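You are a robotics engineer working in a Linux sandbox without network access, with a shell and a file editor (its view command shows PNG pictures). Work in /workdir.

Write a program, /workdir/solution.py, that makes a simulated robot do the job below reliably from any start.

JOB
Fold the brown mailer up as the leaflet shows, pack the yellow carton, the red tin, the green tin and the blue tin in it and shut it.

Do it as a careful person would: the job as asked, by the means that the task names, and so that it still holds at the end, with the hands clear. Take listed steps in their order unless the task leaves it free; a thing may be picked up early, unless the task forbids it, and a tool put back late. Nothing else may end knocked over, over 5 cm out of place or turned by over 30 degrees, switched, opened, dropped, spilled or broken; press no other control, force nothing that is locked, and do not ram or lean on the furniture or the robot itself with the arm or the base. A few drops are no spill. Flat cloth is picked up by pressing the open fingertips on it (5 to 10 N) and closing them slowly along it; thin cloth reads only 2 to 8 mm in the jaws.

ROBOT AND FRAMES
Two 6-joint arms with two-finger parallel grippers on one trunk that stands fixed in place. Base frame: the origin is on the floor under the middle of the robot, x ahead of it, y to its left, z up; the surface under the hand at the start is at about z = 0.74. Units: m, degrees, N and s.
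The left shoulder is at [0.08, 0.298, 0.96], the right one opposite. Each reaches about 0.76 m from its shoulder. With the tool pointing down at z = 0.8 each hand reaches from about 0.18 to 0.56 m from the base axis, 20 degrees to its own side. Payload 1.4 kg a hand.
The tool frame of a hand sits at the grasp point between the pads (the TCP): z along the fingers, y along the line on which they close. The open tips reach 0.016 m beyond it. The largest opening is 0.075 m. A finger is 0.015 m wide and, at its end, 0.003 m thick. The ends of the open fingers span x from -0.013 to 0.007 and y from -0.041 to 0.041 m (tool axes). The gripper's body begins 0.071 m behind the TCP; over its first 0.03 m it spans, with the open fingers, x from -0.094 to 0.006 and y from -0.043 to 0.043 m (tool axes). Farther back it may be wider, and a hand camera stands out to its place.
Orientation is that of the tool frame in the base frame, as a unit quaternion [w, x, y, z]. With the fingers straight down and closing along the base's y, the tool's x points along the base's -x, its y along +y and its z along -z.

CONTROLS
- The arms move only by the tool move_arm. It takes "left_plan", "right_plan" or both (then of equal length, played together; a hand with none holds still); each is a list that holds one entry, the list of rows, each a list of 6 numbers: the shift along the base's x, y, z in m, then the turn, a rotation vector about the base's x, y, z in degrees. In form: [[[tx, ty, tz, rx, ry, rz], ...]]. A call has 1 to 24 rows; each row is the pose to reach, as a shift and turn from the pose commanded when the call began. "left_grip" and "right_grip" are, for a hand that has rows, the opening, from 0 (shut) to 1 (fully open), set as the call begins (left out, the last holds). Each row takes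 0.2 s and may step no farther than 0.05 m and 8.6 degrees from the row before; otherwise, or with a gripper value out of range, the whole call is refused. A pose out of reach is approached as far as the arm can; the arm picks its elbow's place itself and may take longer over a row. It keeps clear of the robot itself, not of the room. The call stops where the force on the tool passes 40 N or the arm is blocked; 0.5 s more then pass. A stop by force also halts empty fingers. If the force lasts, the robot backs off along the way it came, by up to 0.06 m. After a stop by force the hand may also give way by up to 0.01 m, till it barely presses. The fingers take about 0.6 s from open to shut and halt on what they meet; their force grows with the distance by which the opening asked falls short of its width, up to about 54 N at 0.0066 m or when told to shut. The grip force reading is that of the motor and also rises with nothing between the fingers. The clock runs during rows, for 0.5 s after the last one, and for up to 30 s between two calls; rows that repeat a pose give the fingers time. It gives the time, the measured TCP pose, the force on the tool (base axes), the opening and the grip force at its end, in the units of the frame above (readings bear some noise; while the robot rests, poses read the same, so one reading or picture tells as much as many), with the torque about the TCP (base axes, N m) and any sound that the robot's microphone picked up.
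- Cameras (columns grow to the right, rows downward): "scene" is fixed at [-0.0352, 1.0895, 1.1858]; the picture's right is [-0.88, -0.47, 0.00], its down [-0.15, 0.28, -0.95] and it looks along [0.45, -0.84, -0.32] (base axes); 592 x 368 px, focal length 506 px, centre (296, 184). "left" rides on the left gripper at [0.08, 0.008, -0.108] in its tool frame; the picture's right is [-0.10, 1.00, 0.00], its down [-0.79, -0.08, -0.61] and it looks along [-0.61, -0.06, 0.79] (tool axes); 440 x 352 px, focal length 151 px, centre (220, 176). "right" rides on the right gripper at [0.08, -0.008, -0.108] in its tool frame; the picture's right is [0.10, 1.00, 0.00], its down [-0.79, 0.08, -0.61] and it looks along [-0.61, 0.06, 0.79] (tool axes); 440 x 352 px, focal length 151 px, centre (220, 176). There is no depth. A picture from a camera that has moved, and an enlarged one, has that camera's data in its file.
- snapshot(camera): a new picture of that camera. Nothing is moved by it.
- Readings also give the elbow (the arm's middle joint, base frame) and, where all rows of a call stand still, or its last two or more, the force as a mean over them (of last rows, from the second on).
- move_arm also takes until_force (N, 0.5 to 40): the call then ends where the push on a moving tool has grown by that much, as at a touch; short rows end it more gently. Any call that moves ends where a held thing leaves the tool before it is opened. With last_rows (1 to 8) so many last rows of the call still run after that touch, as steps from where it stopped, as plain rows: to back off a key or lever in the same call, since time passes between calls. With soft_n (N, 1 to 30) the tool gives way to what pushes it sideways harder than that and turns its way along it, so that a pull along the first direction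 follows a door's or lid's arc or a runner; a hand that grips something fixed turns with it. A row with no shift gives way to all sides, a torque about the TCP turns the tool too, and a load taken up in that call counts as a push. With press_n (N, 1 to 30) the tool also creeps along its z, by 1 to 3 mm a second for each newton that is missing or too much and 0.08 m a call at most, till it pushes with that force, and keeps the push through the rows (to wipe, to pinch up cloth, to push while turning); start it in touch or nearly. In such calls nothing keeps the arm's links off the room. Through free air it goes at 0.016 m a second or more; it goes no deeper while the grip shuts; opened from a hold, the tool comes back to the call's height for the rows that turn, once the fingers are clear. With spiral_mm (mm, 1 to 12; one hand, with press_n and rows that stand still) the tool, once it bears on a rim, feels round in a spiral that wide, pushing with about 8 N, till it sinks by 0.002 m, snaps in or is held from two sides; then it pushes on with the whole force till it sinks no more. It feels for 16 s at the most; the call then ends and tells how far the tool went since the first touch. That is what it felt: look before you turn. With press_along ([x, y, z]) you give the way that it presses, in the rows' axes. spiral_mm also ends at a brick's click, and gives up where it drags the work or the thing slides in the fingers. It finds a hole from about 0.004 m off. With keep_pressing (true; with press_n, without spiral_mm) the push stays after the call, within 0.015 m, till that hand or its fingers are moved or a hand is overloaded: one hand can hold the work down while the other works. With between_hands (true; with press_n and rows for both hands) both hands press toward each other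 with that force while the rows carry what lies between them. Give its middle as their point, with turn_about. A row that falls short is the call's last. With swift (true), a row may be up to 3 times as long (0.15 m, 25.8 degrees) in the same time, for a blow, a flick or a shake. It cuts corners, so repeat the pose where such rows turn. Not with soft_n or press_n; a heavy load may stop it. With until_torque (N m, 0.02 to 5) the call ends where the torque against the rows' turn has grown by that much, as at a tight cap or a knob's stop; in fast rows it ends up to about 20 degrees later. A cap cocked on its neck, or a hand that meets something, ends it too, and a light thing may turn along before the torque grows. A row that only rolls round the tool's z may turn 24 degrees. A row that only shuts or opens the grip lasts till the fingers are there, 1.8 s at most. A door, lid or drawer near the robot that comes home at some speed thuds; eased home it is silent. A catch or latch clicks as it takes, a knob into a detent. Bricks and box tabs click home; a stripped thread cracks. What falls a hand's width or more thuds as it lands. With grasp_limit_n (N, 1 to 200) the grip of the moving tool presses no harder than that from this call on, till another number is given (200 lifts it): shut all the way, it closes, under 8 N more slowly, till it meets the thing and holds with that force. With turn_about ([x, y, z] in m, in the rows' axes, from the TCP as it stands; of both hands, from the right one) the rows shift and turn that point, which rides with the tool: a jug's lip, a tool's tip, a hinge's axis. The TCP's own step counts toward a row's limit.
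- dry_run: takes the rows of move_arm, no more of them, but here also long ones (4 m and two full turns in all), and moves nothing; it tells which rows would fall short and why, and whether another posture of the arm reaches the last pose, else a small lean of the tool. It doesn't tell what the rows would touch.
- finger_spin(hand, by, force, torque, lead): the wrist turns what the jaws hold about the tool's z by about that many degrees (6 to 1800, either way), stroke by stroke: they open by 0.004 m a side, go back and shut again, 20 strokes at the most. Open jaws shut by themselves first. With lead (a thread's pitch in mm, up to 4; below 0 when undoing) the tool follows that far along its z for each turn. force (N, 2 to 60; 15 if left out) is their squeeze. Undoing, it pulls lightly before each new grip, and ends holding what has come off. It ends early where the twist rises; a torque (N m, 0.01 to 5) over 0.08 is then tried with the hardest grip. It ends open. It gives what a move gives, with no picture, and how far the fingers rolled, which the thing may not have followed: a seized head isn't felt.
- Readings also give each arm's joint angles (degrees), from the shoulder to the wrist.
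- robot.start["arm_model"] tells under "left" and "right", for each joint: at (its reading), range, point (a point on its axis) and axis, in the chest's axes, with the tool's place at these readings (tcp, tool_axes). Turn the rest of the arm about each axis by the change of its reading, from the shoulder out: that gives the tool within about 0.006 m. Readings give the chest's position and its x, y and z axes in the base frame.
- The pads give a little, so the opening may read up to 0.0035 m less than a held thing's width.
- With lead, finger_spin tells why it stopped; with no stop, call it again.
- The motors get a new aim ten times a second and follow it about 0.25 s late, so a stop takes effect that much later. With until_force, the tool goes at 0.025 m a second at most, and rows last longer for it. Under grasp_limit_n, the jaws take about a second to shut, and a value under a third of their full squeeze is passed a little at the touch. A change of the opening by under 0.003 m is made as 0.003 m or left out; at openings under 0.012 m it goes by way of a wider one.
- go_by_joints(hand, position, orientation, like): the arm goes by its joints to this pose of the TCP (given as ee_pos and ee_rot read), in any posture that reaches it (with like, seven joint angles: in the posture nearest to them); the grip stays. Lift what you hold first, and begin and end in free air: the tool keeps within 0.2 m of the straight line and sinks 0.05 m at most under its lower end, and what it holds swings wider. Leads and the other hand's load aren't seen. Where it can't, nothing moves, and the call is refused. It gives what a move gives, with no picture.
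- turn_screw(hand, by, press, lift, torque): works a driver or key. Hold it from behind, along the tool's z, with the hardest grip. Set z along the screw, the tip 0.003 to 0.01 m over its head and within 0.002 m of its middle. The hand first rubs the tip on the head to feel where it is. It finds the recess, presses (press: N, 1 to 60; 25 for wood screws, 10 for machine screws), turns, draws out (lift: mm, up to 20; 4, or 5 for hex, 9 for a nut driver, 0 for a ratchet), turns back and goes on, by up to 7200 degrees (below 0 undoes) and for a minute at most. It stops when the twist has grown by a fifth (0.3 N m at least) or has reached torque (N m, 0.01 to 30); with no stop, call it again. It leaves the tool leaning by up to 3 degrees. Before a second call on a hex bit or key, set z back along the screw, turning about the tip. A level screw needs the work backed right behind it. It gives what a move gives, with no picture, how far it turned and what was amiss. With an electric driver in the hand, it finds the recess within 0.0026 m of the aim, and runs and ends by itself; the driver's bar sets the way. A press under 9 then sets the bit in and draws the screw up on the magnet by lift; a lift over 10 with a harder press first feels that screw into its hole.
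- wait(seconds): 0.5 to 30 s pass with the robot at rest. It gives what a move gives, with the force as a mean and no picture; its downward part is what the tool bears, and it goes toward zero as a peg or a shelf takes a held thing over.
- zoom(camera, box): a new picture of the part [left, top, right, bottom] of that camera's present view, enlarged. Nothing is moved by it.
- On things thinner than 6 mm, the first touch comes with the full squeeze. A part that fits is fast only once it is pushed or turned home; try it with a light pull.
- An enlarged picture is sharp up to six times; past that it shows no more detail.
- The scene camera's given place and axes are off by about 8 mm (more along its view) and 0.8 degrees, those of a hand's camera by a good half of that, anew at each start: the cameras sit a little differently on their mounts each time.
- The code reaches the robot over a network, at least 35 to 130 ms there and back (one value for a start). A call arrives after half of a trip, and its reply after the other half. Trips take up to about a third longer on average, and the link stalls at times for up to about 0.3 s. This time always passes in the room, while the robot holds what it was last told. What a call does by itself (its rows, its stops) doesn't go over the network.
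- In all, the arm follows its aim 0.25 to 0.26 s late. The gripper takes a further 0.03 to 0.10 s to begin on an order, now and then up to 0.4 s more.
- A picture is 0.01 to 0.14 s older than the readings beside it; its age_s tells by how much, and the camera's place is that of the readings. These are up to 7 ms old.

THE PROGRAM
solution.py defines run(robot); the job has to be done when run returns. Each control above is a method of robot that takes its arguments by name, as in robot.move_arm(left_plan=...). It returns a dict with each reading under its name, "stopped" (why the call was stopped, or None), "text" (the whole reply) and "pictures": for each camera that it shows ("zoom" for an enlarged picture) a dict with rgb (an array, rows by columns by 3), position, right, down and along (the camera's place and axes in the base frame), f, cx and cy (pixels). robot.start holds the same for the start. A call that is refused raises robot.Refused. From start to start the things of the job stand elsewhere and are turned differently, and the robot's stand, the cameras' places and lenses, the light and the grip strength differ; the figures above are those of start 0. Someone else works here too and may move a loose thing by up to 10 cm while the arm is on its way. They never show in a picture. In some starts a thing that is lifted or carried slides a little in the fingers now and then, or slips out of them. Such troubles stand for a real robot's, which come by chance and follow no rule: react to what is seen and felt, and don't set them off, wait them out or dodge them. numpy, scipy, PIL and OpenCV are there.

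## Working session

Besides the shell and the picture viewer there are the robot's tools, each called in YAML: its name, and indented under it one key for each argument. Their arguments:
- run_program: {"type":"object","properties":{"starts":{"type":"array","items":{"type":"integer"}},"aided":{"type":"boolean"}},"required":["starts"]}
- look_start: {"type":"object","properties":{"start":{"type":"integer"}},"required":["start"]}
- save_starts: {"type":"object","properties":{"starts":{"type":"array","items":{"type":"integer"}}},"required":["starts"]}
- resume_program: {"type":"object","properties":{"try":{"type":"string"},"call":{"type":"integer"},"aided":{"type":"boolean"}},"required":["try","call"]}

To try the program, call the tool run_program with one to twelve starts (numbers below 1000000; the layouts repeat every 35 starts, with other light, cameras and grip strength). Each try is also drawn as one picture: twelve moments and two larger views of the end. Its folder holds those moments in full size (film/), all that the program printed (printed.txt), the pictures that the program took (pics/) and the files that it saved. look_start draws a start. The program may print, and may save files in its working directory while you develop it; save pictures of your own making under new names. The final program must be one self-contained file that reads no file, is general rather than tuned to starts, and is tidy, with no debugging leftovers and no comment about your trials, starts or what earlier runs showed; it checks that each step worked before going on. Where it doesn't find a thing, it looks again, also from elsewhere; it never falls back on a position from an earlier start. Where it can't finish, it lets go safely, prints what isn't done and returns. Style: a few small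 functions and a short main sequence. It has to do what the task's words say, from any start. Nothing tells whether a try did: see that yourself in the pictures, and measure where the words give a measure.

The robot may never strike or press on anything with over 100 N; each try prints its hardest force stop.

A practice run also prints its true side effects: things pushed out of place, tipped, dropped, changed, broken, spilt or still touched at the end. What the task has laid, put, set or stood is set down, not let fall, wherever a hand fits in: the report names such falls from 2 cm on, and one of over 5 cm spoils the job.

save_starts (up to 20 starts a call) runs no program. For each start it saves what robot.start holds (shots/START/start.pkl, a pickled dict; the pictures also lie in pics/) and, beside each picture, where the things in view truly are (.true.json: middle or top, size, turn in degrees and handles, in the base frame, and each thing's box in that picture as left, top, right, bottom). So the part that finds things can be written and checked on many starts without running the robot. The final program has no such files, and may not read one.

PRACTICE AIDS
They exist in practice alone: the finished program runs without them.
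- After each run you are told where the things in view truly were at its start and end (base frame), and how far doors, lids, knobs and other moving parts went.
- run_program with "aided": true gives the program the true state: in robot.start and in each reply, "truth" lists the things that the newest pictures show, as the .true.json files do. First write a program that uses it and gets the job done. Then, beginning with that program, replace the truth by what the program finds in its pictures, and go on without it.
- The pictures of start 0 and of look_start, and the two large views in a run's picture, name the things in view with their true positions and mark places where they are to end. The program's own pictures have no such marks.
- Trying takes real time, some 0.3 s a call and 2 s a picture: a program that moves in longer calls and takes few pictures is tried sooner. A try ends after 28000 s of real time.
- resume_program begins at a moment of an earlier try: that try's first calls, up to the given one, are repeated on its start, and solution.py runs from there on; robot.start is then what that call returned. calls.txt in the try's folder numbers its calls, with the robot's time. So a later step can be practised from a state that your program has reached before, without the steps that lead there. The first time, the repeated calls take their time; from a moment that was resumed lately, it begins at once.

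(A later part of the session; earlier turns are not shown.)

```bash
cd /workdir && awk '$1>=1010 && $1<=1046' runs/075_start0/trace.txt | cut -c1-170 | grep -v travel; echo; awk '$1>=1415 && $1<=1448' runs/074_start7/trace.txt | cut -c1-170 | grep -v travel;
```

```text
1015 l n4 tip[-67.2  38.  105.6] miss[-3.   2.9  1.9] F[0.2 0.7 0.6] gap 25.9 lead[0. 0. 0. 0. 0. 0.] approach<take<do
1016 l n2 tip[-64.9  35.6 103.9] miss[-0.5  0.5  0.1] F[-1.   0.5  1. ] gap 25.9 lead[-0.1  0.5 -0.6  0.2 -0.3 -0.1] settle<approach<take
1017 l n10 tip[-66.7  37.2  34.9] miss[-2.4  2.1  0.2] F[0.  0.6 2. ] gap 25.9 lead[-0.1  0.5 -0.6  0.2 -0.3 -0.1] take<do<attempt
1018 l n2 tip[-66.8  37.1  34.7] miss[-2.5  2.  -0. ] F[-2.8  3.8  0.8] gap 25.9 lead[-0.1  0.4 -0.6  0.3 -0.3 -0.1] settle<take<do
1019 l n2 tip[-66.8  37.   34.7] miss[-2.5  1.9 -0. ] F[-2.6  3.7  1.5] gap 25.9 lead[-0.1  0.4 -0.6  0.3 -0.3 -0. ] settle<take<do
1020 l n2 tip[-66.1  37.   34.6] miss[-1.8  1.9 -0.1] F[-3.7  4.2  1.1] gap 25.9 lead[-0.2  0.3 -0.6  0.3 -0.3  0. ] settle<take<do
1021 l n5 tip[-65.6  36.1  35.2] miss[-1.2  1.   0.5] F[-3.6  3.4  1.3] gap 2.2 lead[-0.2  0.3 -0.6  0.3 -0.3  0. ] take<do<attempt
1022 l n2 tip[-65.6  37.9  33.4] miss[-1.4  2.8 -1.3] F[-2.6  1.7 12.6] gap 2.2 lead[-0.2  0.3 -0.6  0.3 -0.3  0. ] take<do<attempt
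1027 r n4 tip[ -28.1 -242.1   12.8] miss[-2.7  0.7 -0.6] F[-1.1  1.8  2.8] gap 0.0 lead[0. 0. 0. 0. 0. 0.] approach<raise_side<do
1028 r n2 tip[ -25.8 -243.5   12.2] miss[-0.9 -0.9 -1.4] F[-2.1  2.4  1. ] gap 0.0 lead[-0.3 -0.4  0.4 -1.  -0.8  1.2] settle<approach<raise_side
1029 r n2 tip[ -24.9 -242.8   12.1] miss[ 0.1 -0.1 -1.4] F[ 0.5 -0.1  1. ] gap 0.0 lead[-0.  -0.5  0.4 -0.7 -0.3  0.9] settle<approach<raise_side
1030 r n2 tip[ -25.8 -242.    12.6] miss[-0.7  0.7 -0.9] F[-0.9  0.8 -1. ] gap 0.0 lead[ 0.  -0.5  0.4 -0.5 -0.1  0.7] settle<approach<raise_side
1031 r n4 tip[ -28.5 -222.6    5.1] miss[-3.2  0.1 -0.4] F[ 3.3 -5.6 -1.5] gap 0.0 lead[ 0.  -0.5  0.4 -0.5 -0.1  0.7] raise_side<do<attempt
1032 r n5 tip[ -27.9 -218.6   28.7] miss[-2.7 -0.6 -4.8] F[ 3.1 -3.6 -2.3] gap 0.0 lead[ 0.  -0.5  0.4 -0.5 -0.1  0.7] shove<raise_side<do
1033 r n6 tip[ -26.9 -199.9   58.1] miss[-1.6 -2.8 -3.6] F[ 2.4 -4.1 -2.3] gap 0.0 lead[-0.  -0.5  0.   0.  -0.5  0.8] shove<raise_side<do
1034 r n6 tip[ -27.  -169.    76.5] miss[-1.8 -1.4 -4.3] F[ 3.  -4.7 -2.4] gap 0.0 lead[-0.  -0.5  0.3 -0.3 -0.7  0.8] shove<raise_side<do
1035 r n6 tip[ -26.7 -138.8   83.2] miss[-1.6 -2.8 -2.2] F[ 3.2 -4.7 -2.7] gap 0.0 lead[ 0.  -0.5  0.1 -0.1 -0.5  0.9] shove<raise_side<do
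1036 r n4 tip[ -27.  -113.4   82.1] miss[-1.8  0.2  0.2] F[ 4.  -2.1 -1.1] gap 0.0 lead[ 0.1 -0.5  0.2 -0.4 -0.9  1.2] shove<raise_side<do
1037 r n4 tip[-29.1 -92.5  82.1] miss[-4.   5.3 -0. ] F[ 3.7 -1.4 -1.1] gap 0.0 lead[ 0.2 -0.5  0.1 -0.6 -0.3  0.7] shove<raise_side<do
1038 r n2 tip[-27.2 -94.7  76.2] miss[-2.  -1.1 -3. ] F[ 3.6 -0.2 -1.2] gap 0.0 lead[-0.2 -0.4 -0.6 -0.2  1.   0.7] shove<raise_side<do
1039 r n3 tip[-32.6 -99.4  68.3] miss[-7.1 -9.9 -6.5] F[ 3.9 -0.5 -0.9] gap 0.0 lead[-0.1 -0.5 -0.3 -0.3  0.3  0.4] shove<raise_side<do
1040 r n3 tip[-31.5 -97.9  64.3] miss[ -6.  -11.   -4.3] F[-3.8 -2.3  2.1] gap 0.0 lead[ 0.1 -0.5 -0.4 -0.9 -1.1  0.9] shove<raise_side<do
1041 r n2 tip[-31.6 -92.7  63.5] miss[-6.2 -6.5 -0.4] F[ 1.4 -1.6 10.4] gap 0.0 lead[ 0.2 -0.4 -0.5 -1.6 -2.7  1.2] shove<raise_side<do
1043 r n11 tip[ -35.2 -152.7  101.2] miss[-3.4 -0.1 -2.2] F[ 3.9  1.3 -2. ] gap 0.0 lead[0. 0. 0. 0. 0. 0.] raise_side<do<attempt
1044 l n4 tip[-66.1  39.6  32.5] miss[-2.4  2.2 -0.7] F[ 1.5 -2.  -1.8] gap 30.2 lead[0. 0. 0. 0. 0. 0.] let_go<leave<do
1045 l n6 tip[-65.3  40.1 104.8] miss[-1.6  2.7 -3.4] F[ 0.7  0.3 -2.5] gap 30.2 lead[0. 0. 0. 0. 0. 0.] let_go<leave<do

1416 l n4 tip[-65.7  34.5 105.8] miss[-1.1 -0.5  2. ] F[1.1 0.6 2.1] gap 25.9 lead[0. 0. 0. 0. 0. 0.] approach<take<do
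1417 l n2 tip[-65.2  35.5 102.2] miss[-0.7  0.5 -1.5] F[1.4 0.5 0.8] gap 25.9 lead[ 0.   0.1  0.3 -0.6  0.4  0.2] settle<approach<take
1418 l n2 tip[-62.4  33.3 104.2] miss[ 2.  -1.7  0.4] F[-3.6  4.5 -0.3] gap 25.9 lead[-0.   0.2 -0.2 -0.1  0.5  0.3] settle<approach<take
1419 l n2 tip[-65.3  35.6 102.3] miss[-0.8  0.5 -1.4] F[ 4.3 -3.4 -0.6] gap 25.9 lead[ 0.  -0.2  0.5 -0.4  0.4  0.3] settle<approach<take
1420 l n10 tip[-65.4  35.3  35.9] miss[-0.9  0.3  1.1] F[0.4 0.8 2.2] gap 25.9 lead[ 0.  -0.2  0.5 -0.4  0.4  0.3] take<do<work
1421 l n2 tip[-65.2  35.7  33.8] miss[-0.6  0.6 -0.9] F[-2.2  2.8  2. ] gap 25.9 lead[-0.   0.1  0.4 -0.5  0.4  0.1] settle<take<do
1422 l n2 tip[-65.   35.5  33. ] miss[-0.5  0.6 -1.8] F[ 1.4 -0.8 -1.1] gap 25.9 lead[-0.  -0.2  0.6 -0.8  0.4 -0.1] settle<take<do
1423 l n2 tip[-63.9  33.9  34.7] miss[ 0.5 -1.  -0. ] F[-0.3 -0.2 -2.5] gap 25.9 lead[ 0.  -0.2  0.2 -0.3  0.4 -0.2] settle<take<do
1424 l n5 tip[-63.3  34.2  35.8] miss[ 1.1 -0.8  1. ] F[ 1.8 -3.2  0.2] gap 2.2 lead[ 0.  -0.2  0.2 -0.3  0.4 -0.2] take<do<work
1425 l n2 tip[-64.9  35.2  34.2] miss[-0.5  0.1 -0.5] F[ 4.2 -4.2  7.9] gap 2.2 lead[ 0.  -0.2  0.2 -0.3  0.4 -0.2] take<do<work
1430 r n4 tip[ -26.7 -243.    10.8] miss[-1.6  0.8 -2.7] F[-3.4  1.6  3. ] gap 0.0 lead[0. 0. 0. 0. 0. 0.] approach<raise_side<do
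1431 r n2 tip[ -24.8 -243.1   11.2] miss[ 0.1  0.8 -2.2] F[ 2.9 -1.6 -2.6] gap 0.0 lead[-0.1 -0.5  0.  -0.  -0.   0.8] settle<approach<raise_side
1432 r n2 tip[ -23.9 -244.9   13.5] miss[ 1.1 -1.   0.1] F[-0.8  0.8  0.2] gap 0.0 lead[-0.2 -0.5 -0.5  1.   0.   0. ] settle<approach<raise_side
1433 r n2 tip[ -25.8 -243.    13.6] miss[-0.9  0.9  0.2] F[ 2.7 -1.6 -1.3] gap 0.0 lead[-0.  -0.5 -0.1  0.6  0.1  0. ] settle<approach<raise_side
1434 r n4 tip[ -26.7 -223.2    5.1] miss[-1.6  0.7 -0.3] F[ 3.1 -2.9 -3.6] gap 0.0 lead[-0.  -0.5 -0.1  0.6  0.1  0. ] raise_side<do<work
1435 r n5 tip[ -25.6 -218.6   31.2] miss[-0.6 -0.6 -2.3] F[ 3.5 -2.7 -2.6] gap 0.0 lead[-0.  -0.5 -0.1  0.6  0.1  0. ] shove<raise_side<do
1436 r n6 tip[ -25.4 -198.9   60.5] miss[-0.4 -1.9 -1.3] F[ 1.  -1.8 -1.8] gap 0.0 lead[ 0.  -0.4 -0.6  1.5 -0.1  0.2] shove<raise_side<do
1437 r n6 tip[ -25.8 -165.6   82.4] miss[-0.9  1.9  1.4] F[ 1.5 -3.  -1.8] gap 0.0 lead[ 0.1 -0.5 -0.4  1.2 -0.8  0.6] shove<raise_side<do
1438 r n6 tip[ -26.  -135.6   86.5] miss[-1.   0.4  1.1] F[ 3.9 -2.4 -0.8] gap 0.0 lead[ 0.1 -0.5 -0.5  1.   0.1  0.1] shove<raise_side<do
1439 r n4 tip[ -25.  -113.4   81.7] miss[ 0.1  0.4 -0.3] F[ 3.3 -2.  -1. ] gap 0.0 lead[-0.  -0.1 -0.6  0.8 -0.1 -0.1] shove<raise_side<do
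1440 r n4 tip[-26.7 -99.2  81.4] miss[-1.6 -0.7 -0.8] F[ 3.8 -3.6  1. ] gap 0.0 lead[ 0.  -0.3 -0.5  0.9  0.2  0.1] shove<raise_side<do
1441 r n2 tip[-26.8 -94.7  78.4] miss[-1.6 -1.  -1.3] F[-2.2 -5.4  6.4] gap 0.0 lead[ 0.  -0.2 -0.6  0.6  0.1  0.2] shove<raise_side<do
1442 r n3 tip[-26.9 -91.9  73.1] miss[-1.8 -2.9 -2.5] F[ 1.9 -2.   9.4] gap 0.0 lead[ 0.1 -0.4 -0.6  0.2  0.2  0.3] shove<raise_side<do
1443 r n3 tip[-26.4 -93.8  66.6] miss[-1.5 -7.4 -2.7] F[-2.8  0.3  9.6] gap 0.0 lead[ 0.2 -0.5 -0.6 -0.1 -0.   0.5] shove<raise_side<do
1444 r n2 tip[-26.1 -90.9  63.5] miss[-1.1 -4.9 -0.9] F[-1.3  0.  15.4] gap 0.0 lead[ 0.2 -0.1 -0.6 -0.1 -0.8  0.3] shove<raise_side<do
1446 r n11 tip[ -27.  -149.5  100.3] miss[-1.1  1.4 -3.3] F[-0.5  0.5 -3.3] gap 0.0 lead[0. 0. 0. 0. 0. 0.] raise_side<do<work
1447 l n4 tip[-67.8  34.9  33.1] miss[-1.2  0.4 -1. ] F[ 2.  -1.2 -2.5] gap 30.2 lead[0. 0. 0. 0. 0. 0.] let_go<leave<do
1448 l n6 tip[-67.5  33.5 108.3] miss[-0.9 -0.9 -0.7] F[ 0.4  0.7 -3.3] gap 30.2 lead[0. 0. 0. 0. 0. 0.] let_go<leave<do
```

```bash
cd /workdir && ls && wc -l src/* && cat src/10_geometry.py src/20_mailer.py
```

```text
__pycache__
dev
pics
runs
shots
solution.py
src
src_old
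start0
   178 src/10_geometry.py
   123 src/20_mailer.py
   269 src/30_vision.py
   122 src/40_arm.py
   224 src/50_cell.py
   138 src/60_calibrate.py
   248 src/70_strokes.py
   211 src/75_goods.py
   245 src/80_folding.py
    67 src/85_closing.py
   109 src/86_steps.py
   150 src/88_main.py
  2084 total
import copy
import itertools
from functools import partial

import cv2
import numpy as np
from scipy.ndimage import map_coordinates
from scipy.optimize import least_squares
from scipy.spatial.transform import Rotation

SIDE = {'left': 1, 'right': -1}
OTHER = {'left': 'right', 'right': 'left'}
TABLE = 0.74
X, Y, Z = np.eye(3)


class Failed(Exception):
    """A step could not be done."""


# ---------------------------------------------------------------- geometry

def unit(v):
    v = np.asarray(v, float)
    return v / np.maximum(np.linalg.norm(v, axis=-1, keepdims=True), 1e-12)


def dot(a, b):
    return (a * b).sum(-1)


def sind(deg):
    return np.sin(np.radians(deg))


def cosd(deg):
    return np.cos(np.radians(deg))


def angle(y, x):
    return np.degrees(np.arctan2(y, x))


def rot(axis, deg):
    return Rotation.from_rotvec(unit(axis) * np.radians(deg)).as_matrix()


def rotvec(R):
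    return Rotation.from_matrix(R).as_rotvec(degrees=True)


def pose(p=(0, 0, 0), R=np.eye(3)):
    p, R = np.asarray(p, float), np.asarray(R, float)
    T = np.zeros(np.broadcast_shapes(p.shape[:-1], R.shape[:-2]) + (4, 4))
    T[..., :3, :3], T[..., :3, 3], T[..., 3, 3] = R, p, 1
    return T


def small(x):
    """A pose from a shift in mm and a rotation vector in degrees."""
    return pose(np.asarray(x[:3]) / 1000, cv2.Rodrigues(np.radians(np.asarray(x[3:6], float)))[0])


def inv(T):
    R = np.swapaxes(T[..., :3, :3], -1, -2)
    return pose(-(R @ T[..., :3, 3:])[..., 0], R)


def apply(T, points):
    return np.asarray(points, float) @ T[:3, :3].T + T[:3, 3]


def turn_about(point, axis, deg):
    R = cv2.Rodrigues(unit(axis) * np.radians(deg))[0]
    return pose(point - R @ point, R)


def offset(A, B):
    """Shift (m) and turn (degrees) that lead from pose A to pose B."""
    return np.r_[B[:3, 3] - A[:3, 3], rotvec(B[:3, :3] @ A[:3, :3].T)]


def shifted(A, step):
    return pose(A[:3, 3] + step[:3], cv2.Rodrigues(np.radians(step[3:]))[0] @ A[:3, :3])


def distance(A, B):
    step = offset(A, B)
    return np.linalg.norm(step[:3]), np.linalg.norm(step[3:])


def within(A, B, shift, turn):
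    return np.less(distance(A, B), (shift, turn)).all()


def moved(poses, shift):
    return pose(shift) @ poses


def blend(A, B, share):
    return shifted(A, offset(A, B) * share)


def in_steps(rows, shift, turn):
    """Rows of poses (one for each hand) that lead from the first of these rows through the others in short steps."""
    steps = []
    for last, row in zip(rows, rows[1:]):
        count = int(np.max([np.divide(distance(A, B), (shift, turn)) for A, B in zip(last, row)])) + 1
        steps += [[blend(A, B, (i + 1) / count) for A, B in zip(last, row)] for i in range(count)]
    return np.array(steps)


def on_table(x, y, yaw):
    return pose([x, y, TABLE], rot(Z, yaw))


def axes(z, x_hint):
    z = unit(z)
    x = unit(x_hint - z * dot(z, x_hint)[..., None])
    return np.stack([x, np.cross(z, x), z], -1)


def leaning(lean, toward, spin=0):
    """Fingers down, with the hand leaning toward a compass angle; without spin, one finger lies over the other."""
    back = cosd(toward) * X + sind(toward) * Y
    return axes(-sind(lean) * back - cosd(lean) * Z, np.cross(Z, back)) @ rot(Z, spin)


DOWN = axes(-Z, -X)


# ---------------------------------------------------------------- arm kinematics

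UPPER_ARM, FOREARM, FOREARM_BEND, WRIST_LINK = 0.264, 0.2522, 13.78, 0.074
WRIST = np.array([-0.0441, 0, -0.1665])
JOINT_RANGE = np.array([[-148, 173], [-88, 118], [30, 175], [-88, 88], [2, 178], [-118, 118]], float)


def arm_plane(side, swing):
    heading = -side * swing[..., None]
    return cosd(heading) * X + sind(heading) * Y, cosd(heading) * Y - sind(heading) * X


def forward(side, q):
    """Tool pose, and shoulder, elbow, wrist joint and wrist centre, for joint angles q."""
    out, across = arm_plane(side, q[..., 0])
    pitch = np.cumsum(q[..., 1:4], -1) - [0, FOREARM_BEND, 0]
    links = [sind(pitch[..., i, None]) * out + cosd(pitch[..., i, None]) * Z for i in range(3)]
    joints = [np.array([0.06, 0.3 * side, 0.96]) + 0.02 * out]
    for link, length in zip(links, (UPPER_ARM, FOREARM, WRIST_LINK)):
        joints.append(joints[-1] + length * link)
    z = sind(q[..., 4, None]) * links[2] - side * cosd(q[..., 4, None]) * across
    level = np.cross(across, links[2])
    R = axes(z, cosd(q[..., 5, None]) * level - side * sind(q[..., 5, None]) * np.cross(z, level))
    return pose(joints[-1] - R @ WRIST, R), np.stack(joints, -2)


def inverse(side, T):
    """Joint angles for tool poses T; out of reach shows as an elbow angle below its range."""
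    x, z = T[..., :3, 0], T[..., :3, 2]
    wrist = T[..., :3, 3] + T[..., :3, :3] @ WRIST - [0.06, 0.3 * side, 0.96]
    swing = -side * angle(wrist[..., 1], wrist[..., 0])
    out, across = arm_plane(side, np.asarray(swing))
    link = unit(z - across * dot(z, across)[..., None])
    level = np.cross(across, link)
    joint = wrist - WRIST_LINK * link - 0.02 * out
    bend = (dot(joint, joint) - UPPER_ARM ** 2 - FOREARM ** 2) / (2 * UPPER_ARM * FOREARM)
    elbow = np.degrees(np.arccos(np.clip(bend, -1, 1)))
    lift = angle(dot(joint, out), joint[..., 2]) - angle(FOREARM * sind(elbow), UPPER_ARM + FOREARM * cosd(elbow))
    elbow = elbow + FOREARM_BEND
    pitch = angle(dot(link, out), link[..., 2]) % 360
    return np.stack([swing, lift, elbow, pitch - lift - elbow, angle(dot(z, link), -side * dot(z, across)),
                     angle(-side * dot(x, np.cross(z, level)), dot(x, level))], -1)


def joint_room(q):
    """Degrees left to the nearest joint limit."""
    return np.minimum(q - JOINT_RANGE[:, 0], JOINT_RANGE[:, 1] - q).min(-1)


# ---------------------------------------------------------------- the mailer as a tree of hinged panels

CARD = 0.0028


class Panel:
    """A convex piece of the flat blank (mm; x runs from front to lid, y to the left), hinged along its first edge."""

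    def __init__(self, parent, outline, creases=(0,), mirror=(1, 1)):
        self.parent, self.creases = parent, creases
        self.outline = np.c_[np.array(outline) * mirror / 1000, np.full(len(outline), CARD / 2)]
        self.edges = np.roll(self.outline, -1, 0) - self.outline
        normals = unit(np.cross(self.edges, Z))
        self.normals = normals * np.sign(dot(normals, self.outline - self.outline.mean(0)))[:, None]
        self.hinge = self.outline[:2].mean(0)
        self.out = -self.normals[0]
        self.axis = np.cross(self.out, Z)

    def beyond(self, points):
        """How far points of the flat blank lie outside the outline (negative within)."""
        return (points @ self.normals.T - dot(self.normals, self.outline)).max(-1)


def blank():
    wall = [(64, -100), (64, 100), (128.6, 100), (128.6, -100)]
    ear = [(127.3, 100), (66.8, 100), (67.5, 157), (70, 160.3), (111.5, 160.3), (125.5, 134)]
    tuck = [(253.3, -88), (253.3, 88), (296, 88), (308.5, 82.5), (313.8, 70), (313.8, -70), (308.5, -82.5), (296, -88)]
    wing = [(248.7, 91.6), (130.5, 91.6), (140, 114.6), (160, 133.6), (185, 148.4), (229, 148.4)]
    panels = {
        'base': Panel(None, [(-64, -103.2), (-64, 103.2), (64, 103.2), (64, -103.2)], (0, 1, 2, 3)),
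        'front': Panel('base', wall, (0, 1, 3), (-1, 1)),
        'back': Panel('base', wall, (0, 1, 2, 3)),
        'lid': Panel('back', [(128.6, -91.6), (128.6, 91.6), (253.3, 91.6), (253.3, -91.6)], (0, 1, 2, 3)),
        'tuck': Panel('lid', tuck)}
    for name, s in SIDE.items():
        panels.update({
            name + ' front ear': Panel('front', ear, mirror=(-1, s)),
            name + ' back ear': Panel('back', ear, mirror=(1, s)),
            name + ' wing': Panel('lid', wing, mirror=(1, s)),
            name + ' outer': Panel('base', [(-65.3, 103.2), (65.3, 103.2), (65.3, 168.3), (-65.3, 168.3)], (0, 2), (1, s)),
            name + ' top': Panel(name + ' outer', [(-62, 168.3), (62, 168.3), (62, 175.2), (-62, 175.2)], (0, 2), (1, s)),
            name + ' inner': Panel(name + ' top', [(-61.7, 175.2), (61.7, 175.2), (58.8, 238.5), (-58.8, 238.5)],
                                   mirror=(1, s))})
    return panels


PANELS = blank()
HINGES = list(PANELS)[1:]


def lineage(name):
    return [name] + lineage(PANELS[name].parent) if name != 'base' else []


class Mailer:
    """Where the mailer stands and how far each crease is folded (degrees)."""

    def __init__(self, place, angles=None):
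        self.place = place
        self.angles = dict.fromkeys(HINGES, 0.0) | (angles or {})
        self.frames = {'base': place}
        for name in HINGES:
            panel = PANELS[name]
            self.frames[name] = self.frames[panel.parent] @ turn_about(panel.hinge, panel.axis, self.angles[name])

    def folded(self, angles):
        return Mailer(self.place, self.angles | angles)

    def at(self, place):
        return Mailer(place, self.angles)

    def slid(self, goal, count):
        return [self.at(blend(self.place, goal, share)) for share in np.linspace(0, 1, count)]

    def rim(self):
        frames = np.array(list(self.frames.values()))[EDGE_PANEL]
        return (frames[:, :3, :3] @ EDGE_POINT[..., None])[..., 0] + frames[:, :3, 3]

    def point(self, name, along, out, above=0.0):
        """A point of a panel: along its hinge, out from it, and above its inner face."""
        panel = PANELS[name]
        return apply(self.frames[name], panel.hinge + along * np.abs(panel.axis) + out * panel.out + above * Z)

    def way(self, name, vector):
        return self.frames[name][:3, :3] @ vector

    def clearance(self, points, names=PANELS):
        """Distance from the points to the nearest of these panels."""
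        least = np.full(points.shape[:-1], np.inf)
        for name in names:
            local = apply(inv(self.frames[name]), points)
            least = np.minimum(least, np.hypot(np.maximum(PANELS[name].beyond(local), 0), local[..., 2] - CARD / 2))
        return least - CARD / 2

    def hits(self, eye, points):
        """For each panel, where rays from the eye meet it: 1 at the given points, infinite for a miss."""
        shares = []
        for name, panel in PANELS.items():
            back = inv(self.frames[name])
            start, ray = apply(back, eye), (points - eye) @ back[:3, :3].T
            share = (CARD / 2 - start[2]) / (ray[:, 2] + 1e-12)
            shares.append(np.where((share > 0) & (panel.beyond(start + share[:, None] * ray) < 0), share, np.inf))
        return np.array(shares).T


def edge_samples():
    """Points along all panel edges: panel number, place, outward normal, and whether the edge is a crease."""
    rows = []
    for number, panel in enumerate(PANELS.values()):
        for i, (start, edge, normal) in enumerate(zip(panel.outline, panel.edges, panel.normals)):
            length = np.linalg.norm(edge)
            for step in np.arange(0.004, length - 0.003, 0.004):
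                p = start + edge * step / length
                notch, tab = p[0] < -0.128 and abs(p[1]) < 0.013, abs(p[1]) > 0.238 and 0.019 < abs(p[0]) < 0.05
                if not notch and not tab:
                    rows.append((number, p, normal, i in panel.creases))
    return [np.array(column) for column in zip(*rows)]


EDGE_PANEL, EDGE_POINT, EDGE_NORMAL, EDGE_CREASE = edge_samples()
CARRIES = np.array([[hinge in lineage(name) for hinge in HINGES] for name in PANELS])
```

```bash
cd /workdir && cat src/40_arm.py src/50_cell.py
```

```text
# ---------------------------------------------------------------- one arm: its true pose and the room it takes

TIP, TIP_HALF = np.array([-0.001, 0, 0.016]), np.array([0.008, 0.003, 0])
FULL_GAP = 0.075
SOFTNESS = np.array([0.12, 0.14, 0.22, 2.6, 2.8, 2.5])  # degrees that a joint gives way for each N m
MOST_LEAD = np.array([0.7, 0.8, 1.0, 4.5, 4.5, 3.0])


def finger_balls():
    """Balls (x, y, z, radius) that fill one finger, with its pad on y = 0."""
    balls = []
    for up, thick, wide in [(2, 4, 13), (6, 4, 17), (10, 4, 20), (15, 5, 25), (20, 5, 29), (26, 6, 34), (33, 8, 40),
                            (42, 12, 48), (53, 17, 60), (68, 22, 95)]:
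        count = int(np.ceil((wide - thick) / max(thick, 5))) + 1
        balls += [(x, max(thick / 2 - 1, 0), 16 - up, thick / 2) for x in np.linspace(6 - thick / 2, 6 - wide + thick / 2, count)]
    return np.array(balls) / 1000


FINGER = finger_balls()
HAND = np.array([(x, y, -76, 14) for x in (-8, -32, -56, -80) for y in (-26, 0, 26)]
                + [(-44, 0, z, 31) for z in (-105, -135, -165)] + [(-80, 0, -100, 16), (90, 0, -120, 22)]
                + [(x, 0, -120, 11) for x in (0, 20, 40, 60)]) / 1000


def hand_balls(gap):
    finger = FINGER + [0, gap / 2, 0, 0]
    return np.vstack([finger, finger * [1, -1, 1, 1], HAND])


class Arm:
    """The motors' readings of an arm, and the corrections that turn them into its true pose."""

    def __init__(self, name, start):
        self.name, self.side = name, SIDE[name]
        self.read(start)
        self.slacken()
        self.command = self.reading
        self.mount = inv(self.reading) @ stated_pose(start['pictures'][name])
        self.eye = self.mount
        self.errors = np.zeros(18)
        self.load = np.zeros((0, 4))

    def slacken(self):
        """Aim at where the arm is, with no push."""
        self.goal, self.lead, self.push, self.push_at = self.q, np.zeros(6), np.zeros(3), TIP

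    def read(self, reply):
        w, x, y, z = reply[self.name + '_ee_rot']
        self.reading = pose(reply[self.name + '_ee_pos'], Rotation.from_quat([x, y, z, w]).as_matrix())
        self.q = inverse(self.side, self.reading)
        self.gap = reply[self.name + '_finger_gap']
        self.force = np.array(reply[self.name + '_wrist_force'])

    def ends(self, errors):
        """Corrections at the shoulder and at the hand."""
        shoulder = pose([0.06, 0.3 * self.side, 0.96])
        return shoulder @ small(errors[6:12]) @ inv(shoulder), small(errors[12:]) @ self.mount @ inv(self.eye)

    def tool_at(self, q, errors=None):
        errors = self.errors if errors is None else errors
        base, hand = self.ends(errors)
        return base @ forward(self.side, q + errors[:6])[0] @ hand

    def joints_for(self, tools):
        base, hand = self.ends(self.errors)
        return inverse(self.side, inv(base) @ tools @ inv(hand)) - self.errors[:6]

    @property
    def tool(self):
        return self.tool_at(self.q)

    @property
    def aim(self):
        return self.tool_at(self.goal)

    @property
    def tip(self):
        return apply(self.tool, TIP)

    @property
    def camera(self):
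        return self.tool @ self.eye

    def commands(self, q):
        """Poses to ask for, so that the soft joints stand at q while the hand exerts its push."""
        points = forward(self.side, q[:, None] + np.eye(7, 6) * 0.01)[0] @ np.r_[self.push_at, 1]
        torques = (points[:, :6, :3] - points[:, 6:, :3]) @ self.push / np.radians(0.01)
        return forward(self.side, q + self.lead + SOFTNESS * torques)[0]

    def balls(self, q, gap=None):
        """Centres and radii of balls that fill the hand and the arm at joint angles q."""
        tools, joints = self.tool_at(q), forward(self.side, q + self.errors[:6])[1]
        hand = np.vstack([hand_balls(self.gap if gap is None else gap), self.load])
        centres = [hand[:, :3] @ np.swapaxes(tools[..., :3, :3], -1, -2) + tools[..., None, :3, 3]]
        radii = [hand[:, 3]]
        for i, (count, radius) in enumerate([(4, 0.042), (7, 0.037), (2, 0.035)]):
            share = np.linspace(0 if i else 0.3, 1, count, endpoint=False)[:, None]
            centres.append(joints[..., i, None, :] * (1 - share) + joints[..., i + 1, None, :] * share)
            radii.append([radius] * count)
        motor = unit(np.cross(joints[..., 3, :] - joints[..., 2, :], arm_plane(self.side, q[..., 0])[1]))
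        centres.append((joints[..., 3, :] + 0.052 * motor)[..., None, :])
        return np.concatenate(centres, -2), np.concatenate(radii + [[0.038]])


def box_distance(points, low, high):
    return np.linalg.norm(np.maximum(np.maximum(np.array(low) - points, points - np.array(high)), 0), axis=-1)


def ball_gaps(first, second):
    """Least gap between each posture's balls and a second, fixed set of balls."""
    (centres, radii), (others, sizes) = first, second
    square = dot(centres, centres)[..., None] + dot(others, others) - 2 * centres @ others.T
    return (np.sqrt(np.maximum(square, 0)) - sizes - radii[:, None]).min((-1, -2))


def coarse(balls):
    """The same balls without most of the small ones in the fingers."""
    centres, radii = balls
    keep = (radii > 0.005) | (np.arange(len(radii)) % 4 == 0)
    return centres[..., keep, :], np.maximum(radii[keep], 0.006)


# ---------------------------------------------------------------- both arms in the room

class Cell:
    """The robot and what it knows of the table."""

    def __init__(self, robot):
        self.robot = robot
        self.arms = {name: Arm(name, robot.start) for name in SIDE}
        self.scene = View(robot.start['pictures']['scene'], doubt=(8, 0.8))
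        self.mailer, self.leaflet, self.table, self.items = None, None, (0, 1), {}
        self.loose, self.variety = set(), 0
        self.random = np.random.default_rng(0)

    def other(self, arm):
        return self.arms[OTHER[arm.name]]

    def borne(self, points, margin=0.01):
        return (points[..., 0] > self.table[0] + margin) & (points[..., 0] < self.table[1] - margin)

    def room_at(self, points):
        """Distance from the points to the robot's plate and post, the wall and the leaflet."""
        x, y, z = np.moveaxis(apply(inv(self.leaflet), points), -1, 0)
        face = (z * LEAFLET_LEAN - x * LEAFLET_HEIGHT) / np.hypot(LEAFLET_LEAN, LEAFLET_HEIGHT)
        return np.min([box_distance(points, (-0.08, -0.44, 0.8), (0.16, 0.44, 0.86)) - 0.02,
                       box_distance(points, (-0.08, -0.03, 0.8), (-0.01, 0.03, 2)) - 0.02, self.table[1] - points[..., 0],
                       np.max([face, -y, y - LEAFLET_WIDTH, z - LEAFLET_HEIGHT], 0) - 0.005], 0)

    def fixed_gaps(self, balls):
        """Least gap of each posture to the room and the goods."""
        centres, radii = balls
        gaps = self.room_at(centres)
        for item in self.items.values():
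            gaps = np.minimum(gaps, item.distance(centres))
        return (gaps - radii).min(-1)

    def gaps(self, arm, q, gap=None):
        """Least gap of each posture to anything, the table, the mailer and the other arm included."""
        centres, radii = balls = arm.balls(q, gap)
        other = self.other(arm)
        gaps = np.minimum(centres[..., 2] - TABLE, self.mailer.clearance(centres)) - radii
        return np.min([gaps.min(-1), self.fixed_gaps(balls), ball_gaps(coarse(balls), coarse(other.balls(other.q))) - 0.01], 0)

    def play(self, postures, grip=None, **options):
        """Send each arm's postures as rows. Tells whether all of them ran."""
        arms = list(postures)
        rows = np.stack([arm.commands(postures[arm]) for arm in arms], 1)
        steps = in_steps([[arm.command for arm in arms], *rows], 0.048, 8.3)
        if grip is not None:
            options |= {arm.name + '_grip': min(grip / FULL_GAP, 1) for arm in arms}
        for part in np.split(steps, range(24, len(steps), 24)):
            plans = {arm.name + '_plan': [[offset(arm.command, row).tolist() for row in part[:, i]]] for i, arm in enumerate(arms)}
            reply = self.robot.move_arm(**plans, **options)
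            for arm in self.arms.values():
                arm.read(reply)
            short = [arm for arm in self.arms.values() if reply['stopped'] or f'{arm.name} hand out of reach' in reply['text']]
            for arm, last in zip(arms, part[-1]):
                arm.command, arm.goal = last, postures[arm][-1]
            for arm in short:
                arm.command = arm.reading
                if arm in arms or not arm.push.any():
                    arm.slacken()
            for arm in short:
                if arm.push.any():
                    self.play({arm: np.array([arm.goal] * 2)})
            if any(word in (reply['stopped'] or '') for word in ('limit', 'blocked')):
                raise Failed('a hand bumped into something')
            if short:
                return False
        return True

    def follow_both(self, ways, pace=0.008, rest=0, **options):
        """Move tools through true poses on straight lines, by pace a row."""
        rows = in_steps([[arm.aim for arm in ways], *zip(*ways.values())], pace, min(pace * 800, 7))
        rows = np.concatenate([rows] + [rows[-1:]] * rest)
        return self.play({arm: arm.joints_for(rows[:, i]) for i, arm in enumerate(ways)}, **options)

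    def follow(self, arm, tools, **options):
        return self.follow_both({arm: tools}, **options)

    def make_up(self, arm, ways=1, most=1.0):
        """Lead the soft joints by what they stay behind their aim, in these ways. Returns how far that is (m)."""
        miss = offset(arm.tool, arm.aim) * ways
        arm.lead = arm.lead + arm.joints_for(shifted(arm.tool, miss)) - arm.q
        arm.lead = arm.lead / max(np.abs(arm.lead / MOST_LEAD).max() / most, 1)
        return np.linalg.norm(miss[:3])

    def settle(self, arm, within=0.001):
        for _ in range(3):
            if distance(arm.aim, arm.tool)[0] < within:
                break
            self.make_up(arm, most=0.6)
            self.follow(arm, [arm.aim], rest=1)

    def shove(self, arm, tools, most=1.0, lag=0.03, **options):
        """Follow poses against a springy load, which may hold the tool back by the lag at most."""
        for tool in tools:
            if not self.follow(arm, [tool], **options):
                self.follow(arm, [tool], **options)
            if self.make_up(arm, most=most) > lag:
                raise Failed('the card does not give way')

    def route(self, arm, goal, gap=None, room=0.02):
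        """Postures that lead to the goal posture clear of everything, or None."""
        start = arm.q
        near = np.minimum(self.gaps(arm, np.array([start, goal]), gap) - 0.002, room)

        def line(a, b):
            return np.linspace(a, b, int(np.abs(b - a).max() / 1.5) + 2)

        def free(a, b):
            q = line(a, b)
            need = np.min([near[i] + 0.001 * np.abs(q - end).max(1) for i, end in enumerate((start, goal))], 0)
            return all((self.gaps(arm, q[i::3], gap) >= np.minimum(need[i::3], room)).all() for i in range(min(3, len(q))))

        above = [arm.joints_for(moved(arm.tool_at(q), rise * Z)) for rise in (0.035, 0.07) for q in (start, goal)]
        corners = search_route(start, goal, free, above, self.random)
        return corners and np.vstack([line(a, b)[1:] for a, b in zip(corners, corners[1:])])

    def travel(self, arm, tool, grip=None):
        """Bring the tool to a true pose through free air."""
        goal = arm.joints_for(tool)
        for _ in range(3):
            joints = self.route(arm, goal, None if grip is None else max(grip, arm.gap))
            if joints is None:
                break
            arm.slacken()
            arrived = self.play({arm: np.vstack([joints[2::3], goal, goal])}, grip)
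            if not within(arm.command, arm.reading, 0.008, 2.2):
                arm.command = arm.reading
            elif arrived:
                return
        raise Failed(f'the {arm.name} hand finds no free way')

    def park(self, arm):
        """Bring a hand out of the other one's way."""
        tool = pose([0.27, 0.35 * arm.side - 0.04, 0.98], rot(Z, -55 * arm.side) @ DOWN)
        if not within(arm.tool, tool, 0.02, 5):
            self.travel(arm, tool)

    def look_at(self, arm, points, eye):
        """Bring a hand's camera about to this place, with as many of these points in view as may be."""
        turns = self.random.uniform([-130, -45, -45], [130, 30, 45], (8000, 3))
        R, eyes = Rotation.from_euler('zyx', turns, degrees=True).as_matrix() @ DOWN, self.random.normal(eye, 0.035, (8000, 3))
        tools = pose(eyes - R @ arm.eye[:3, 3], R)
        joints, (right, down, ahead, _) = arm.joints_for(tools), np.moveaxis(inv(tools @ arm.eye) @ np.insert(points, 3, 1, 1).T, 1, 0)
        seen = (np.abs(right) < 1.3 * ahead) & (down > -1.05 * ahead) & (down < -0.12 * ahead)
        cost = 30 * np.linalg.norm(eyes - eye, axis=1) + 0.01 * np.linalg.norm(joints - arm.q, axis=1) - 10 * seen.mean(1)
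        best = np.array([i for i in np.argsort(cost) if joint_room(joints[i]) > 8][:400], int)
        best = best[self.gaps(arm, joints[best]) > 0.03][:40]
        if len(best):
            hidden = [(self.mailer.hits(eyes[i], points) < 0.95).any(1).mean() for i in best]
            self.travel(arm, tools[best[np.argmin(cost[best] + 10 * np.array(hidden))]])

    def scene_view(self):
        """An enlarged picture of the mailer from the scene camera."""
        box = self.scene.box_round(self.mailer.point('back', 0, 0, 0) + 0.05 * Z, 0.7)
        return View(self.robot.zoom(camera='scene', box=box)['pictures']['zoom'], self.scene.camera, (0.3, 0.03))

    def look(self, spans=()):
        """Learn the mailer's place and loose creases anew, some of them within these spans. Tells whether it is all as it seems."""
        views = [self.view(arm) for arm in self.arms.values()] + [self.scene_view()]
        seen = fit_mailer(views, match_silhouette(views, self.mailer, dict(spans)), {name: 5 if name in spans else 3 for name in self.loose})
        if table_share(views, seen) > 0.06:
            return False
        self.mailer = seen
        for name, (arm, view) in itertools.product(self.items, zip(self.arms.values(), views)):
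            item, miss = find_item(view, name)
            if miss < 0.007 and distance(item.place, self.items[name].place)[0] > 0.025:
                self.spot(arm, view, name)
        return True

    def spot(self, arm, view, name):
        """Learn an item's place from a hand's view, enlarged round it. Tells whether it is there."""
        item, miss = find_item(view, name)
        if miss < 0.025:
            item, miss = find_item(self.view(arm, view.box_round(item.place[:3, 3] + 0.01 * Z, 0.18)), name)
        if miss < 0.0035:
            self.items[name] = item
        return miss < 0.0035

    def inspect(self, spans=()):
        """Look the mailer over from both sides; where it is not as expected, from other places too."""
        self.loose |= set(spans)
        for height in (0.3, 0.36, 0.26):
            for arm in sorted(self.arms.values(), key=lambda arm: -arm.tip[2]):
                self.look_at(arm, self.mailer.rim()[::25], self.mailer.place[:3, 3] + [0.04 * arm.side - 0.05, 0.28 * arm.side, height])
            if self.look(spans):
                return
            spans = {name: (-30, 120) for name in HINGES if name in self.loose}
        raise Failed('the mailer is not as it should be')

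    def view(self, arm, box=None, doubt=(2, 0.3)):
        if box is None:
            return View(self.robot.snapshot(camera=arm.name)['pictures'][arm.name], arm.camera, doubt)
        return View(self.robot.zoom(camera=arm.name, box=[int(b) for b in box])['pictures']['zoom'], arm.camera, doubt)


def search_route(start, goal, free, hints, random):
    """Corners of a free way between two postures: two trees grow, to the hints and then at random, till they meet."""
    if free(start, goal):
        return [start, goal]
    trees = [[[start]], [[goal]]]
    for turn in range(600):
        grown, facing = trees[turn % 2], trees[1 - turn % 2]
        aim = start + random.random() * (goal - start) + random.normal(0, 1, 6) * [25, 25, 25, 25, 20, 30]
        aim = np.clip(aim - [0, 15, 0, 0, 0, 0], JOINT_RANGE[:, 0] + [5, 5, 8, 5, 20, 5], JOINT_RANGE[:, 1] - 5)
        branch = min(grown, key=lambda way: np.linalg.norm(way[-1] - aim))
        step = branch[-1] + (aim - branch[-1]) * min(1, random.choice([8, 25, 50]) / np.linalg.norm(aim - branch[-1]))
        if turn < len(hints) and joint_room(hints[turn]) > 3:
            branch, step = grown[-1], hints[turn]
        if not free(branch[-1], step):
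            continue
        grown.append(branch + [step])
        meeting = min(facing, key=lambda way: np.linalg.norm(way[-1] - step))
        if free(step, meeting[-1]):
            corners = (grown[-1] + meeting[::-1])[::1 - 2 * (turn % 2)]
            short = [0]
            while short[-1] < len(corners) - 1:
                short.append(next(j for j in range(len(corners) - 1, short[-1], -1)
                                  if j == short[-1] + 1 or free(corners[short[-1]], corners[j])))
            return [corners[i] for i in short]
    return None
```

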